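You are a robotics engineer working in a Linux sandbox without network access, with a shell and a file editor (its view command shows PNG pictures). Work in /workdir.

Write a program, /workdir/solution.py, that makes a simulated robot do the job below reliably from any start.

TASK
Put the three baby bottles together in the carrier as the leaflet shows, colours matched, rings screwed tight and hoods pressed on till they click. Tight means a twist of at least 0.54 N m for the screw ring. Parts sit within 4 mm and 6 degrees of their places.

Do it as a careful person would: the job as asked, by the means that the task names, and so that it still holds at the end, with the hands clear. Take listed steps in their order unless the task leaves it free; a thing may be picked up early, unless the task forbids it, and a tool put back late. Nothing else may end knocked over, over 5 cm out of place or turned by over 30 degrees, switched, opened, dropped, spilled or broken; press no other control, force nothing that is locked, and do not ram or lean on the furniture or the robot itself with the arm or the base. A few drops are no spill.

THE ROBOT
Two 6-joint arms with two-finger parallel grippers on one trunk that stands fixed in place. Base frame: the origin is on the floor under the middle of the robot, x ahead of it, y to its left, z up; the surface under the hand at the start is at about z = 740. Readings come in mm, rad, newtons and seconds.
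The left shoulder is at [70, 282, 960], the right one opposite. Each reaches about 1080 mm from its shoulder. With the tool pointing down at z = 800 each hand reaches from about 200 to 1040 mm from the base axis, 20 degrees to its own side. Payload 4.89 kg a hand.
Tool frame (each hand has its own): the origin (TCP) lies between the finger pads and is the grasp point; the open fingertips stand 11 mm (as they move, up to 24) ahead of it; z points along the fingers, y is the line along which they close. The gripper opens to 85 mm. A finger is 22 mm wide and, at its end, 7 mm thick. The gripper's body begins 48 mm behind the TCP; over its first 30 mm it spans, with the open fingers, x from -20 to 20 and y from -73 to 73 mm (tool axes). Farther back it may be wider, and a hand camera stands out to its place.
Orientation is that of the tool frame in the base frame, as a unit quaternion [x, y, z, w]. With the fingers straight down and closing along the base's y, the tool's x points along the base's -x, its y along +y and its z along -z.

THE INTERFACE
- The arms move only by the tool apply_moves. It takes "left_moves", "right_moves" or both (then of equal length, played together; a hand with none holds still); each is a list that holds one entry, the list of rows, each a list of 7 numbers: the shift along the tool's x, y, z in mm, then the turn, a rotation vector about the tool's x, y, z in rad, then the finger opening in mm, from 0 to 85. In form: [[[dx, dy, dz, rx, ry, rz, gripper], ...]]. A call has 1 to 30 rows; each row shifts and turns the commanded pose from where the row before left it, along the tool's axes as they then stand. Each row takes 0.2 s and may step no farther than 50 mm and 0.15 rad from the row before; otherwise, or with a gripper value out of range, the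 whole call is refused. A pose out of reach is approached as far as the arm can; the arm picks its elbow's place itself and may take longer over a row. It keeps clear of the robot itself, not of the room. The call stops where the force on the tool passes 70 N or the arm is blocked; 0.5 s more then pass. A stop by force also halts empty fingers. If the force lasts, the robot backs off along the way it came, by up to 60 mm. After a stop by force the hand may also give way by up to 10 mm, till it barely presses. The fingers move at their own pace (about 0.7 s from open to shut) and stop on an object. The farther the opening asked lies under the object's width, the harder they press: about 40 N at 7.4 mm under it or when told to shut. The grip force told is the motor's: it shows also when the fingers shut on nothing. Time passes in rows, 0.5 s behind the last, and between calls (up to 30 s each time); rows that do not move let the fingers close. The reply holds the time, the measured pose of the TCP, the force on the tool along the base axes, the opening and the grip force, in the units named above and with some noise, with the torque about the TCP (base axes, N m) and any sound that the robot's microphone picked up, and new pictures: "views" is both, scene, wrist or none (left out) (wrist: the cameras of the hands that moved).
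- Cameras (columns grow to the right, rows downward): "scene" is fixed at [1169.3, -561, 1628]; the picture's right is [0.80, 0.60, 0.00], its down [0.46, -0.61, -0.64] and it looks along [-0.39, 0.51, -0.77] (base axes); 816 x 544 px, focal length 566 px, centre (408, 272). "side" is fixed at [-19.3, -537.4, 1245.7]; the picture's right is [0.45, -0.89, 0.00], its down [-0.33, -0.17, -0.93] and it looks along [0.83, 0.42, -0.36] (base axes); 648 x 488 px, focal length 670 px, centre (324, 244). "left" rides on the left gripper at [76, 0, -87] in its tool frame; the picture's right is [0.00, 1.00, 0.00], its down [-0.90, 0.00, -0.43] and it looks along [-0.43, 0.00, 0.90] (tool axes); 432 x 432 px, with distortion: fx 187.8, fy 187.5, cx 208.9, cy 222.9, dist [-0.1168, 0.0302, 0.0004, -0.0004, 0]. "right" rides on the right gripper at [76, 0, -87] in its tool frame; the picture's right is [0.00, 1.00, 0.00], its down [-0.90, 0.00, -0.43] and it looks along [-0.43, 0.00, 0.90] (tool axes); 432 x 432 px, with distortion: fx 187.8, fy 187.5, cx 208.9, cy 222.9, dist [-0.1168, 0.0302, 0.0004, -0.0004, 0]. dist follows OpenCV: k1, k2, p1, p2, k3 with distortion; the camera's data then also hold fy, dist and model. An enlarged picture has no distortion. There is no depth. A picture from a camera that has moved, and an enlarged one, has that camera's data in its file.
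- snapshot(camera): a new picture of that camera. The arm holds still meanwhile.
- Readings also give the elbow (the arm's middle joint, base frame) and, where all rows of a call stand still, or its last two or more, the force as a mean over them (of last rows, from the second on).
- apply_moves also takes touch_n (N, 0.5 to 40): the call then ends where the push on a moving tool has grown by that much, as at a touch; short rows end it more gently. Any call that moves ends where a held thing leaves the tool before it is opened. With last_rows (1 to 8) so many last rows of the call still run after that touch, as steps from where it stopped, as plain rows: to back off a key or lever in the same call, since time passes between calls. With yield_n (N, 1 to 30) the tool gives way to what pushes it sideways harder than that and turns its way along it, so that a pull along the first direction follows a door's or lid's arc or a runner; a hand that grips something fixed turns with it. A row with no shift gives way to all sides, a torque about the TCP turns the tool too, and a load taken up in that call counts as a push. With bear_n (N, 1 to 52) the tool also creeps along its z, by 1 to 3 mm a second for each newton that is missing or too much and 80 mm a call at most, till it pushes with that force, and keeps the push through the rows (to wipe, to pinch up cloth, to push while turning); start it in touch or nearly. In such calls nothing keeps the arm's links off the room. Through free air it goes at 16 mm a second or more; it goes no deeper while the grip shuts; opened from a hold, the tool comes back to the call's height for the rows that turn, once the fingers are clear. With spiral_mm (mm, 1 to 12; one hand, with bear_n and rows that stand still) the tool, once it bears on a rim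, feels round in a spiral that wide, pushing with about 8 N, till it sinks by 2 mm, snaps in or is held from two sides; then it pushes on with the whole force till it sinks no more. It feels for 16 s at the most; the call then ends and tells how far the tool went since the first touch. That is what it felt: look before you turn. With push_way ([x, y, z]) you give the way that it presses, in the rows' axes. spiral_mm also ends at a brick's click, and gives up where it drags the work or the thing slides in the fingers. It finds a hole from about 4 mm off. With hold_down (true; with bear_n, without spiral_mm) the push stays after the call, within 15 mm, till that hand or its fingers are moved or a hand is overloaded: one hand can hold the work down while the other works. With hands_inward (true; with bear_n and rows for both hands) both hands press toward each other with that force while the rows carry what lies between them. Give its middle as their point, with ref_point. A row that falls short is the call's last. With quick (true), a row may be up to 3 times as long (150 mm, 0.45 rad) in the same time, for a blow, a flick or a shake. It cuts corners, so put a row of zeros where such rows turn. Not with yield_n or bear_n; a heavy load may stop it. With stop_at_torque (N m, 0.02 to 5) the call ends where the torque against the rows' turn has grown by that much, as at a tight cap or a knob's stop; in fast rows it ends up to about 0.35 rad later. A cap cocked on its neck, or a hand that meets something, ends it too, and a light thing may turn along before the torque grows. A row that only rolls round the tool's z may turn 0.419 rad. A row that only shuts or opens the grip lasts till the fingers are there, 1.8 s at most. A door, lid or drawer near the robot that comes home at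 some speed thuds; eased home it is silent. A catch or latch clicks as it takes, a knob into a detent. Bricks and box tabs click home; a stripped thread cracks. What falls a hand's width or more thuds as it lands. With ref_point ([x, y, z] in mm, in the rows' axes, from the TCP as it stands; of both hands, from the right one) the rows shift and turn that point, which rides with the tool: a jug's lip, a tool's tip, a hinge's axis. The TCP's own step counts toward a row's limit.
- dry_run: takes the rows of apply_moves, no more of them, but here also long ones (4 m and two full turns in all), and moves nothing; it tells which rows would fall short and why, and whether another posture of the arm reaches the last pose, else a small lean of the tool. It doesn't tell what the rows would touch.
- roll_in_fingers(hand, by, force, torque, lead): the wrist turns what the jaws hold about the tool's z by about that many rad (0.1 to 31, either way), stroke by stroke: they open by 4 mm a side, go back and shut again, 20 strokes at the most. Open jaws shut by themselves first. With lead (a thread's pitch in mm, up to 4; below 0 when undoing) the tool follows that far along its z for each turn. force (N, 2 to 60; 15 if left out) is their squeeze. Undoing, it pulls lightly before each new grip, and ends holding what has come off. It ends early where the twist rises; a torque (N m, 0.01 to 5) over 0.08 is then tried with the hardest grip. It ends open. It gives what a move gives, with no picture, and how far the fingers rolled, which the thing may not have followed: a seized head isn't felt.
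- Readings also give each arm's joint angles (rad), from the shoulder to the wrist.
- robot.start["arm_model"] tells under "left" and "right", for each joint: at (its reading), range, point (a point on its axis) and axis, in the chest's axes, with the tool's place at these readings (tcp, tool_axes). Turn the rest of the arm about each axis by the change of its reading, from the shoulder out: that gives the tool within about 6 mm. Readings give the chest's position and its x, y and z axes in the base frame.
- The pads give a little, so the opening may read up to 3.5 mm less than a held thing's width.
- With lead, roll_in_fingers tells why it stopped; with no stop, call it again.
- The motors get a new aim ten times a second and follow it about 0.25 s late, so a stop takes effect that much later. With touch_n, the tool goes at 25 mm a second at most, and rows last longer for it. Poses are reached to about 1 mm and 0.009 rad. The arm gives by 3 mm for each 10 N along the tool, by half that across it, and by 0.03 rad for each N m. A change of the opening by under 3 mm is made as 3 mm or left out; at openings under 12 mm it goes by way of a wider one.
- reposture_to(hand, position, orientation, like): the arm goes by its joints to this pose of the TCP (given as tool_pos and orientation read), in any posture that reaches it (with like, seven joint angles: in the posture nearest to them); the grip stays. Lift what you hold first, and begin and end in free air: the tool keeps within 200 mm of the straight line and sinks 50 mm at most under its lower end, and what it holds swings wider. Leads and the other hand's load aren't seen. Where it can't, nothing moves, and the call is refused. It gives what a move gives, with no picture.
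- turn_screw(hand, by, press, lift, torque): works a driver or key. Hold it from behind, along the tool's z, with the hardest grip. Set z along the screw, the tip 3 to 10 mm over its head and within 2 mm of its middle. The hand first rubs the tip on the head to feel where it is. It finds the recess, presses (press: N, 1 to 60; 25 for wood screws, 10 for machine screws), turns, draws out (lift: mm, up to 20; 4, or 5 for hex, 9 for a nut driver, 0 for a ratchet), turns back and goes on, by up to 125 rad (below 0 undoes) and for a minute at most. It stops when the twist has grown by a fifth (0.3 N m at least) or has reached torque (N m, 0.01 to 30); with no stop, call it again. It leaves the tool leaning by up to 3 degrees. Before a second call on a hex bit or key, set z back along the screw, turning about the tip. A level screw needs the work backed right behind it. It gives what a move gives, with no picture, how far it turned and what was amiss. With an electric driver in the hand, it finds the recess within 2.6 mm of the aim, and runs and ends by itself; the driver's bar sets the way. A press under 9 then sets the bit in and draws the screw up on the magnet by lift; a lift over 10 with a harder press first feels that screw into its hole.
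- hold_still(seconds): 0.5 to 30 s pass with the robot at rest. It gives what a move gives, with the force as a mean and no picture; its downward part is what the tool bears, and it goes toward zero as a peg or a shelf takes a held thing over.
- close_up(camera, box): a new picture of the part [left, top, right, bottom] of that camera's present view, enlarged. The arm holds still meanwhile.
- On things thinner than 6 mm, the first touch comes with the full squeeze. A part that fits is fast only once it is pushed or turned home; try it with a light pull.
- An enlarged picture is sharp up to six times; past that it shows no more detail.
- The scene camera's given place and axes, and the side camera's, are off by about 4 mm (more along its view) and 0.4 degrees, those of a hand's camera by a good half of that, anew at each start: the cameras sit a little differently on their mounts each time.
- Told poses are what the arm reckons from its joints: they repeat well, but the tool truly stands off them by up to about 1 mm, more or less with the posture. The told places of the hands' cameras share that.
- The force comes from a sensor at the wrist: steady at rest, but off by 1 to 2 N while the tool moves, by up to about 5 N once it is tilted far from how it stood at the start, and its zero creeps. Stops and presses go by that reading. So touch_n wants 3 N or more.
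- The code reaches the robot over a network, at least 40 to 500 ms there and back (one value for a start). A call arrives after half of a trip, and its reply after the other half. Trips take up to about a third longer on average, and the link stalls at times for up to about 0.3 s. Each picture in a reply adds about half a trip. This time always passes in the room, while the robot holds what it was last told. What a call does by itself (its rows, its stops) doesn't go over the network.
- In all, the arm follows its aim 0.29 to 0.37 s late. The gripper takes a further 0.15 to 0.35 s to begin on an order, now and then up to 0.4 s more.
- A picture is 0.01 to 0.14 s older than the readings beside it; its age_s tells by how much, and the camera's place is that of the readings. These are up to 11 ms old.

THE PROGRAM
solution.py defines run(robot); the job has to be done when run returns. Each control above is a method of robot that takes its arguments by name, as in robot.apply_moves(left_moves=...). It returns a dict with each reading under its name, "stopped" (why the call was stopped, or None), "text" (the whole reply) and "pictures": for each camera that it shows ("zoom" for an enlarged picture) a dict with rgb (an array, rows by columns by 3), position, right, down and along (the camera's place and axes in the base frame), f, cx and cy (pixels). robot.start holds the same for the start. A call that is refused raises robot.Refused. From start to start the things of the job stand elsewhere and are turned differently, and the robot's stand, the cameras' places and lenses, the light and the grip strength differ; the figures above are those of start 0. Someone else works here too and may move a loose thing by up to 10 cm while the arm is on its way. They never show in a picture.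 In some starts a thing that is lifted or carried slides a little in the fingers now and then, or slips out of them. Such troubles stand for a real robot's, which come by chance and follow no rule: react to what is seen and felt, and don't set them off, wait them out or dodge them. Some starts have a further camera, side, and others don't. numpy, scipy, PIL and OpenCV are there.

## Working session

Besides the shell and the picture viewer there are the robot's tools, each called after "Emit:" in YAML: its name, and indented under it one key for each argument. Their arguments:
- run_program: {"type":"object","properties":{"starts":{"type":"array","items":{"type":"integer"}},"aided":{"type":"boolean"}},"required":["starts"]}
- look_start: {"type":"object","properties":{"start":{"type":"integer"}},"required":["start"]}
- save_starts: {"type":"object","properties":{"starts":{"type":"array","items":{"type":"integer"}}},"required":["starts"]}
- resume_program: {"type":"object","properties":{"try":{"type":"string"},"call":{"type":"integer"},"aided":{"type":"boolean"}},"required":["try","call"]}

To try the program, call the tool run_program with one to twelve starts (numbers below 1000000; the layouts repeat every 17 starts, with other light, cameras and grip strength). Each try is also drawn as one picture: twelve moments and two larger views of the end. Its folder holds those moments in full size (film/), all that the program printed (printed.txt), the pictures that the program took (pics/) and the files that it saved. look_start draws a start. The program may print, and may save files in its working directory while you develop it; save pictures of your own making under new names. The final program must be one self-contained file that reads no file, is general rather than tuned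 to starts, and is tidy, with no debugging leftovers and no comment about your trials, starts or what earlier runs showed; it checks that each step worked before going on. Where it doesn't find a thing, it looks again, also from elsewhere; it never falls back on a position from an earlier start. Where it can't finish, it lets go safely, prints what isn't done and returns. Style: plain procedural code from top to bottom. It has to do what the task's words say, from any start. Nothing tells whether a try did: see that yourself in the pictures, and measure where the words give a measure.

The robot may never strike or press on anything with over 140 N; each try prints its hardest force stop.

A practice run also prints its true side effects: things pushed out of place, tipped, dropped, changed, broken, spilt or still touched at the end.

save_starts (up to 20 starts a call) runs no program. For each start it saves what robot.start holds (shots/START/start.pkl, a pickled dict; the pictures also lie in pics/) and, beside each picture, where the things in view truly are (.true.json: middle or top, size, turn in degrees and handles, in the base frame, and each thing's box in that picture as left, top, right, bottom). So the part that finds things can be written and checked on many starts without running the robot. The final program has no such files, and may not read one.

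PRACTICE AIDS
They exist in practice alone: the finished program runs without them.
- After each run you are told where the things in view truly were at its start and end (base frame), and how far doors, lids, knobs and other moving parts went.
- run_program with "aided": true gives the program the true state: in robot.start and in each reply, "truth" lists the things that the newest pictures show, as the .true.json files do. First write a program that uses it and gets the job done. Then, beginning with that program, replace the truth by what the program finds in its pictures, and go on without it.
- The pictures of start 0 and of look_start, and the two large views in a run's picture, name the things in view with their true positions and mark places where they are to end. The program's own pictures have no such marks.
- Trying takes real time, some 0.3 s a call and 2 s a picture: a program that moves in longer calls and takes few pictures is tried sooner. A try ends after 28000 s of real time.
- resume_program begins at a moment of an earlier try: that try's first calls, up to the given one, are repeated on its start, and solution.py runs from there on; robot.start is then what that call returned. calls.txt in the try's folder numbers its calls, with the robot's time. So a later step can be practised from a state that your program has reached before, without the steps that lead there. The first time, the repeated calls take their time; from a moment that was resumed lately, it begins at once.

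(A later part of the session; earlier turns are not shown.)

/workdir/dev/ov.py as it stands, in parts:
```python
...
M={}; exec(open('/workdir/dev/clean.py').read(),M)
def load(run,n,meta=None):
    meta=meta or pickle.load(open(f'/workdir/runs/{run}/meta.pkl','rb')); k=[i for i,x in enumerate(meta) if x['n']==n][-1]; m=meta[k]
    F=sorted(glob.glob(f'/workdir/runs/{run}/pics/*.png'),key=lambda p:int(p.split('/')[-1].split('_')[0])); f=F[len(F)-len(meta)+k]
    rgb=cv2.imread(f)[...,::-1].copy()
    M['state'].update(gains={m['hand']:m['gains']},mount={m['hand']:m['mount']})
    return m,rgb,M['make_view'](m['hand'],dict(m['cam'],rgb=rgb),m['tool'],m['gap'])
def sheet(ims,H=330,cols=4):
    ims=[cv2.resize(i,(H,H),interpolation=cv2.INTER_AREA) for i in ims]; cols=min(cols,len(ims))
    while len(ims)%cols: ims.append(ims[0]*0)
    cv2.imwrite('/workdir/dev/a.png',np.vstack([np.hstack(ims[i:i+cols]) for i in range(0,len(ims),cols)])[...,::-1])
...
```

```bash
cd /workdir && grep -B8 -A3 "TROUBLE" /tmp/mock4/log.txt | cut -c1-150
```

```text
[251 359]    r 11 {'bear_n': 8} [821.  -18.7 865.6] F [0 0 0] Tz 0 gap 48.8 0 
[252 360]    r 6  [821.  -18.7 931.1] F [0 0 0] Tz 0 gap 62.0 0 
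[253 361]     fit fit_part pink-ring sup 0.83 [821.  -18.8 840.2] d [ 0.3 -0.2  0.   0.   0.   0. ] 
[253 361] > fit_part right ring yellow
[253 361] > close_on right yellow-ring  -2.8 0
[254 366]    r 22  [ 782.  -454.9  820.4] F [0 0 0] Tz 0 gap 62.0 0 
[256 367]     fit take_stock yellow-ring sup 0.40 [ 794.5 -456.8  740. ] d [-1.2 -0.   0.   0.   0.   0. ] 
[257 367]     fit close_on yellow-ring sup 0.00 [ 782.1 -454.9  740. ] d [0. 0. 0. 0. 0. 0.] 
[257 367] !!! TROUBLE the yellow ring is not where it was
[257 367] > fit_part right ring yellow
[258 369]    r 8  [ 700. -480.  965.] F [0 0 0] Tz 0 gap 62.0 0 
[260 370]     fit take_stock yellow-ring sup 0.60 [ 795.5 -455.4  740. ] d [-2.1 -0.6  0.   0.   0.   0. ] 
```

Emit:
run_program:
  starts: [0,6]
  aided: true

```text
start 0: the program ran to its end; ended at 992 s after 426 calls; force stops 0; side effects: none; picture: runs/018_start0/film.png
truly, at the start (base frame, mm): bottle carrier middle [850.0, -61.0, 757.0], turned -110.0 degrees; vented bottle middle [796.0, 217.0, 790.0], turned -83.0 degrees; vent tube middle [971.0, 286.0, 795.0], turned -62.0 degrees; latex teat middle [748.0, 320.0, 759.0], turned -62.0 degrees; vented bottle middle [839.0, 140.0, 790.0], turned -94.0 degrees; vent tube middle [1001.0, 229.0, 795.0], turned -62.0 degrees; latex teat middle [711.0, 238.0, 759.0], turned -105.0 degrees; vented bottle middle [875.0, 277.0, 790.0], turned -95.0 degrees; vent tube middle [1031.0, 171.0, 795.0], turned -62.0 degrees; latex teat middle [669.0, 98.0, 759.0], turned -78.0 degrees; screw ring middle [783.0, -469.0, 750.0], turned -55.0 degrees; bottle hood middle [801.0, -290.0, 763.0], turned -79.0 degrees; screw ring middle [721.0, -264.0, 750.0], turned -82.0 degrees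; bottle hood middle [903.0, -376.0, 763.0], turned -84.0 degrees; screw ring middle [747.0, -376.0, 750.0], turned -87.0 degrees; bottle hood middle [883.0, -272.0, 763.0], turned -64.0 degrees
truly, at the end (base frame, mm): bottle carrier middle [811.0, -70.0, 757.0], turned -90.0 degrees; vented bottle middle [812.0, 19.0, 796.0], turned -104.0 degrees; vent tube middle [812.0, -160.0, 815.0], turned -71.0 degrees; latex teat middle [812.0, -71.0, 868.0], turned -105.0 degrees; vented bottle middle [812.0, -71.0, 796.0], turned -118.0 degrees; vent tube middle [812.0, -71.0, 815.0], turned -55.0 degrees; latex teat middle [812.0, -160.0, 868.0], turned -135.0 degrees; vented bottle middle [812.0, -159.0, 796.0], turned -131.0 degrees; vent tube middle [813.0, 18.0, 815.0], turned -69.0 degrees; latex teat middle [813.0, 19.0, 868.0], turned -92.0 degrees; screw ring middle [812.0, 19.0, 845.0], turned 157.0 degrees; bottle hood middle [812.0, 19.0, 872.0], turned -59.0 degrees; screw ring middle [812.0, -71.0, 845.0], turned 112.0 degrees; bottle hood middle [812.0, -71.0, 872.0], turned -63.0 degrees; screw ring middle [812.0, -159.0, 845.0], turned 105.0 degrees; bottle hood middle [812.0, -159.0, 872.0], turned -56.0 degrees

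start 6: the program ran to its end; ended at 524 s after 343 calls; force stops 0; side effects: none; picture: runs/018_start6/film.png
truly, at the start (base frame, mm): bottle carrier middle [870.0, -87.0, 757.0], turned -96.0 degrees; vented bottle middle [819.0, 232.0, 790.0], turned -98.0 degrees; vent tube middle [945.0, 281.0, 795.0], turned -84.0 degrees; latex teat middle [706.0, 324.0, 759.0], turned -75.0 degrees; vented bottle middle [758.0, 50.0, 790.0], turned -105.0 degrees; vent tube middle [951.0, 216.0, 795.0], turned -84.0 degrees; latex teat middle [702.0, 224.0, 759.0], turned -93.0 degrees; vented bottle middle [791.0, 306.0, 790.0], turned -90.0 degrees; vent tube middle [958.0, 151.0, 795.0], turned -84.0 degrees; latex teat middle [827.0, 121.0, 759.0], turned -79.0 degrees; screw ring middle [720.0, -440.0, 750.0], turned -81.0 degrees; bottle hood middle [789.0, -317.0, 763.0], turned -78.0 degrees; screw ring middle [717.0, -197.0, 750.0], turned -72.0 degrees; bottle hood middle [811.0, -416.0, 763.0], turned -92.0 degrees; screw ring middle [692.0, -302.0, 750.0], turned -112.0 degrees; bottle hood middle [897.0, -270.0, 763.0], turned -97.0 degrees
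truly, at the end (base frame, mm): bottle carrier middle [819.0, -116.0, 757.0], turned -101.0 degrees; vented bottle middle [737.0, 152.0, 766.0], turned 161.0 degrees; vent tube middle [802.0, -204.0, 815.0], turned -68.0 degrees; latex teat middle [706.0, 324.0, 759.0], turned -75.0 degrees; vented bottle middle [820.0, -114.0, 796.0], turned -119.0 degrees; vent tube middle [820.0, -114.0, 815.0], turned -66.0 degrees; latex teat middle [820.0, -114.0, 868.0], turned -117.0 degrees; vented bottle middle [802.0, -204.0, 796.0], turned -119.0 degrees; vent tube middle [958.0, 151.0, 795.0], turned -84.0 degrees; latex teat middle [834.0, 116.0, 759.0], turned -79.0 degrees; screw ring middle [720.0, -440.0, 750.0], turned -81.0 degrees; bottle hood middle [789.0, -317.0, 763.0], turned -78.0 degrees; screw ring middle [820.0, -114.0, 845.0], turned 115.0 degrees; bottle hood middle [820.0, -114.0, 872.0], turned -58.0 degrees; screw ring middle [692.0, -302.0, 750.0], turned -112.0 degrees; bottle hood middle [897.0, -270.0, 763.0], turned -97.0 degrees
Trying again: the left hand was stopped on its way: stopped in row 10 (left hand): the held thing left the tool; the commanded pose is now the measured one.
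Trying again: the pink bottle slipped out of the fingers.
Trying again: the pink bottle cannot be found.
Trying again: the pink bottle cannot be found.
GAVE UP bottle pink the pink bottle cannot be found
Trying again: the fingers did not get round the latex teat.
Trying again: the fingers did not get round the latex teat.
Trying again: the fingers did not get round the latex teat.
Trying again: the fingers did not get round the latex teat.
GAVE UP teat blue the fingers did not get round the latex teat
Trying again: the fingers did not get round the latex teat.
Trying again: things have moved round the yellow hood.
```

```bash
cd /workdir && awk '/> fit_part right hood/{c++} c==1' runs/018_start0/log.txt | grep -v take_stock | cut -c1-170 | head -24; grep -E "heard|press_hood" runs/018_start0/log.txt | cut -c1-150; awk '/> tighten/{c++} c==1' runs/018_start0/log.txt | cut -c1-130 | sed -n 25,38p
```

```text
[381 885] > fit_part right hood pink
[381 885] > close_on right pink-hood  9.9 5
[382 889]    r 10  [ 800.3 -290.2  836.8] F [-0.8  0.4 -0.2] Tz -0.01 gap 62.4 0.1 
[384 889]     fit close_on pink-hood sup 0.86 [ 801.2 -290.1  740. ] d [-0.4  0.   0.   0.   0.   0. ] err [ 0.2 -0.1  0. ] tilt 0
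[385 894]    r 14 {'touch_n': 5.0} [ 800.3 -290.3  781.1] F [ 0.3  1.1 -0.2] Tz 0.01 gap 62.4 0.1 
[386 894]     fit close_on pink-hood sup 0.76 [ 801.5 -290.2  740. ] d [ 0.3 -0.1  0.   0.   0.   0. ] err [ 0.5 -0.2  0. ] tilt 0
[387 898]    r 2  [ 800.4 -290.2  781.3] F [ 0.1  0.5 -0.2] Tz -0.01 gap 43.2 33.1 
[388 898]     fit pick_up pink-hood sup 0.63 [ 801.4 -290.6  740. ] d [ 0.2 -0.5  0.   0.   0.   0. ] err [ 0.4 -0.6  0. ] tilt 0
[389 904]    r 23  [806.5  18.6 940.8] F [ 0.2  0.4 -1. ] Tz -0.02 gap 43.2 32.6 
[390 904]     fit check_load pink-hood sup 0.81 [807.5  18.7 899.5] d [0.  0.1 0.  0.  0.  0. ] err [ 0.6  0.7 -0.5] tilt 0
[390 904]     fit check_load pink-hood sup 0.81 [807.8  19.  899. ] d [ 0.3  0.3 -0.5 -0.3  0.6  0. ] err [ 1.1  1.1 -1. ] tilt 0
[391 904]     fit refit_bottle pink-bottle sup 1.00 [811.4  18.7 746. ] d [2.  0.7 0.  0.  0.  0. ] err [0.4 0.7 0. ] tilt 0
[392 909]    r 11 {'touch_n': 5.0} [810.2  18.3 898.7] F [-0.4  0.5 -0.6] Tz 0.0 gap 47.6 39.1 
[393 913]    r 10 {'touch_n': 5.0} [810.5  18.6 891.3] F [-0.2  0.9  0.7] Tz -0.01 gap 47.6 39.8 stopped in row 10 (right hand): touch
[394 915]    r 8 {'bear_n': 30} [811.8  19.5 889.9] F [-3.2 -1.  29.7] Tz -0.01 gap 47.6 39.9 heard: snap
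[395 918]    r 5  [810.9  18.7 926.7] F [ 0.2  0.7 -0.4] Tz -0.02 gap 64.4 0.0 
[396 918]     fit fit_part pink-hood sup 1.00 [814.4  19.6 847.5] d [3.1 0.9 0.  0.  0.  0. ] err [ 2.4  0.6 -1.5] tilt 0
[396 918] > press_hood pink
[394 915]    r 8 {'bear_n': 30} [811.8  19.5 889.9] F [-3.2 -1.  29.7] Tz -0.01 gap 47.6 39.9 heard: snap
[396 918] > press_hood pink
[409 951]    r 8 {'bear_n': 30} [813.6 -70.5 888.3] F [-4.2 -0.2 30.2] Tz -0.01 gap 48.0 39.8 heard: snap
[411 954] > press_hood yellow
[424 985]    r 8 {'bear_n': 30} [ 812.2 -158.7  889.1] F [-2.8 -0.4 30.9] Tz 0.02 gap 46.4 40.0 heard: snap
[426 988] > press_hood blue
[300 634]    r 20  [ 811.2 -157.7  860.9] F [ 0.1  0.2 -0.6] Tz 0.01 gap 58.4 0.1 
[301 636]    r 2  [ 811.6 -158.2  861.2] F [ 2.  -1.5  0. ] Tz 0.0 gap 47.6 35.4 
[302 640]    r 16 {'stop_at_torque': 0.25} [ 811.4 -159.   860.1] F [ 1.6 -2.9  2. ] Tz 0.05 gap 47.6 35.9 
[303 646]    r 20  [ 811.7 -157.3  859.4] F [-0.3  1.4  0.2] Tz 0.0 gap 58.4 0.1 
[304 648]    r 2  [ 811.9 -157.5  859.6] F [ 1.4 -0.3  0.4] Tz -0.01 gap 47.6 35.6 
[305 650]    r 16 {'stop_at_torque': 0.25} [ 811.8 -157.6  859.4] F [0.3 0.6 0.8] Tz -0.35 gap 47.6 35.8 stopped in row 4 (right h
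[306 652]    r 4  [ 811.7 -158.2  859.5] F [-0.1 -0.3 -0.2] Tz 0.4 gap 47.2 35.4 
[307 654]    r 4  [ 811.8 -158.4  859.4] F [ 0.  -0.3 -0.1] Tz 0.51 gap 47.6 35.6 
[308 656]    r 4  [ 811.8 -158.4  859.5] F [-0.6  0.2 -0.2] Tz 0.54 gap 47.6 35.6 
[309 658]    r 4  [ 811.7 -158.4  859.4] F [ 1.1 -1.1 -0.4] Tz 0.67 gap 47.6 35.9 
[310 660]    r 4  [ 811.7 -158.7  859.4] F [ 1.6 -1.7  1.1] Tz 0.81 gap 47.6 35.9 
[311 662]    r 6  [ 812.1 -157.8  929.7] F [-0.4  0.8 -0.5] Tz -0.01 gap 62.4 0.1 
[312 666]    r 12  [ 670.7 -400.6  999.7] F [ 0.   0.9 -0.5] Tz -0.01 gap 62.4 0.1 
[313 669]    l 7  [ 802.1 -161.   917.7] F [ 2.   0.2 -0.1] Tz 0.09 gap 68.4 0.0 
```

```bash
cd /workdir && grep -B6 -A1 "SLIP" runs/018_start6/log.txt | cut -c1-220; grep -B5 "TROUBLE the fingers" runs/018_start6/log.txt | cut -c1-190 | head -14;  grep -B4 "TROUBLE things" runs/018_start6/log.txt | cut -c1-190 | head
```

```text
[123 127]     fit close_on pink-bottle sup 1.00 [819.3 233.3 740. ] d [-0.7  0.1  0.   0.   0.   0. ] err [0.3 1.3 0. ] tilt 0
[124 131]    l 14 {'touch_n': 5.0} [817.3 233.6 848. ] F [-0.2  0.7  0.9] Tz -0.01 gap 58.1 0.0 
[125 131]     fit close_on pink-bottle sup 0.98 [819.4 233.  740. ] d [ 0.1 -0.3  0.   0.   0.   0. ] err [0.4 1.  0. ] tilt 0
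[126 133]    l 2  [817.3 233.6 848.2] F [-0.1  0.7  1.2] Tz 0.01 gap 35.6 30.3 
[127 133]     fit pick_up pink-bottle sup 0.96 [819.7 233.5 740. ] d [0.4 0.2 0.  0.  0.  0. ] err [0.7 0.5 0. ] tilt 0
[128 136]    l 19  [823.8 127.5 898. ] F [0.  1.1 0. ] Tz -0.03 gap 25.1 0.1 stopped in row 10 (left hand): the held thing left the tool
[128 136] !!! SLIP pink-bottle [825.8 127.8 789.8   0.    0.   -0. ]
[129 136] !!! NOW [('bottle carrier', [819.0, -116.0, 757.0], 0), ('vented bottle', [756.0, 150.0, 766.0], 90), ('vented bottle', [819.0, -116.0, 796.0], 0), ('vented bottle', [802.0, -205.0, 796.0], 0), ('bottle hood', 
[213 298]    l 9  [697.6 226.6 826.6] F [0.  1.6 0.9] Tz -0.07 gap 43.6 0.0 
[215 298]     fit close_on latex-teat sup 1.00 [701.7 227.5 740. ] d [-1.9  2.2  0.   0.   0.   0. ] err [0.7 1.5 0.5] tilt 0
[216 301]    l 14 {'touch_n': 5.0} [695.3 229.7 800.6] F [0.2 1.2 2.5] Tz -0.07 gap 43.6 0.2 stopped in row 10 (left hand): touch
[217 301]     fit close_on latex-teat sup 0.99 [701.6 227.4 740. ] d [-0.1 -0.1  0.   0.   0.   0. ] err [0.6 0.4 0.5] tilt 0
[218 302]    l 3  [695.7 229.7 855.9] F [-0.1  0.1  1. ] Tz 0.0 gap 43.6 0.0 
[218 302] !!! TROUBLE the fingers did not get round the latex teat
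--
[219 304]    l 4  [694.4 229.4 825.3] F [0.2 0.5 2. ] Tz -0.01 gap 43.6 0.0 
[221 304]     fit close_on latex-teat sup 1.00 [701.6 228.  740. ] d [-0.   0.5  0.   0.   0.   0. ] err [0.6 1.  0.5] tilt 0
[222 307]    l 13 {'touch_n': 5.0} [695.5 229.9 801.5] F [-0.5  0.6  3.4] Tz 0.01 gap 43.6 0.0 stopped in row 10 (left hand): touch
[223 307]     fit close_on latex-teat sup 0.99 [701.2 228.5 740. ] d [-0.5  0.5  0.   0.   0.   0. ] err [0.2 0.5 0.5] tilt 0
[224 309]    l 3  [695.5 229.8 856.3] F [0.  0.2 0.8] Tz -0.01 gap 43.6 0.0 
[224 309] !!! TROUBLE the fingers did not get round the latex teat
--
[322 494]     fit take_stock pink-hood sup 0.58 [ 719.8 -439.4  740. ] d [0.3 0.5 0.  0.  0.  0. ] err [-55.2  66.6   0. ] tilt 0
[323 494]     fit take_stock yellow-hood sup 1.00 [ 775.4 -505.6  740. ] d [ -5.2 -13.5   0.    0.    0.    0. ] err [0.4 0.4 0. ] tilt 0
[324 494]     fit take_stock blue-hood sup 0.47 [ 691.9 -302.3  740. ] d [0.3 0.4 0.  0.  0.  0. ] err [-97.1  14.7   0. ] tilt 0
[325 494]     fit close_on yellow-hood sup 1.00 [ 775.4 -505.6  740. ] d [-0. -0.  0.  0.  0.  0.] err [0.4 0.4 0. ] tilt 0
[325 494] !!! TROUBLE things have moved round the yellow hood
```

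```bash
cd /workdir && python3 - <<'E'
import pickle,numpy as np
np.set_printoptions(precision=2,suppress=True,linewidth=200)
st=pickle.load(open('shots/0/start.pkl','rb'))
for h in('left','right'):
    m=st['arm_model'][h]; print(h,{k:np.round(v,2).tolist() for k,v in m.items()})
m=pickle.load(open('runs/018_start6/meta.pkl','rb'))
print([(x['n'],x['tool'][0].round().tolist()) for x in m if 128<x['n']<175 and 'dist' in x['cam']])
E
```

```text
Traceback (most recent call last):
  File "<stdin>", line 5, in <module>
numpy._core._exceptions._UFuncOutputCastingError: Cannot cast ufunc 'multiply' output from dtype('float64') to dtype('bool') with casting rule 'same_kind'
```

```bash
cd /workdir && python3 - <<'E'
import pickle,numpy as np
st=pickle.load(open('shots/0/start.pkl','rb'))
for h in('left','right'):
    m=st['arm_model'][h]; print(h,{k:(np.round(np.array(v,float),2).tolist()) for k,v in m.items()} if h=='left' else m['range'])
m=pickle.load(open('runs/018_start6/meta.pkl','rb'))
print([(x['n'],x['tool'][0].round().tolist()) for x in m if 128<x['n']<160 and 'dist' in x['cam']])
E
```

```text
left {'at': [-0.07, 0.32, 0.0, 1.57, 1.89, 1.57, -0.07], 'range': [[-2.97, 2.97], [-1.66, 1.95], [0.0, 0.0], [0.03, 2.86], [-1.15, 4.76], [-2.97, 2.97], [-3.05, 3.05]], 'point': [[60.0, 420.0, 0.0], [69.5, 282.3, 0.0], [69.5, 282.3, 0.0], [193.5, 422.1, 403.5], [565.2, 447.7, 281.7], [573.9, 321.0, 281.7], [673.7, 327.9, 181.8]], 'axis': [[0.0, 0.0, -1.0], [-0.07, 1.0, 0.0], [0.0, 0.0, 0.0], [-0.07, 1.0, 0.0], [0.07, -1.0, 0.0], [1.0, 0.07, 0.0], [-0.0, -0.0, 1.0]], 'slides': [0.0, 0.0, 0.0, 0.0, 0.0, 0.0, 0.0], 'tcp': [673.8, 327.9, 39.7], 'tool_axes': [[-1.0, 0.0, -0.0], [0.0, 1.0, 0.0], [0.0, 0.0, -1.0]]}
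right [[-2.96706, 2.96706], [-1.65806, 1.95477], [0.0, 0.0], [0.03491, 2.86234], [-1.15192, 4.76475], [-2.96706, 2.96706], [-3.05433, 3.05433]]
[(132, [860.0, 80.0, 965.0]), (134, [770.0, 220.0, 965.0]), (137, [770.0, 220.0, 965.0]), (139, [770.0, 220.0, 965.0]), (141, [900.0, 220.0, 964.0]), (143, [699.0, 20.0, 964.0]), (146, [700.0, 300.0, 966.0]), (148, [879.0, 361.0, 964.0]), (150, [862.0, 79.0, 965.0]), (152, [770.0, 221.0, 965.0]), (154, [770.0, 220.0, 965.0]), (156, [770.0, 220.0, 965.0]), (158, [900.0, 220.0, 965.0])]
```

```bash
cd /workdir && python3 - <<'E'
import sys; sys.path.insert(0,'dev')
from ov import *
ims=[load('018_start6',n)[1] for n in (134,143,146)]
ims+=[load('018_start0',n)[1] for n in (386,388)]
m,im,v=load('018_start0',388); ims.append(np.dstack([M['colour_mask'](v,'pink')*255]*3).astype(np.uint8))
sheet(ims,H=420,cols=3)
E
```

```text
(no output)
```

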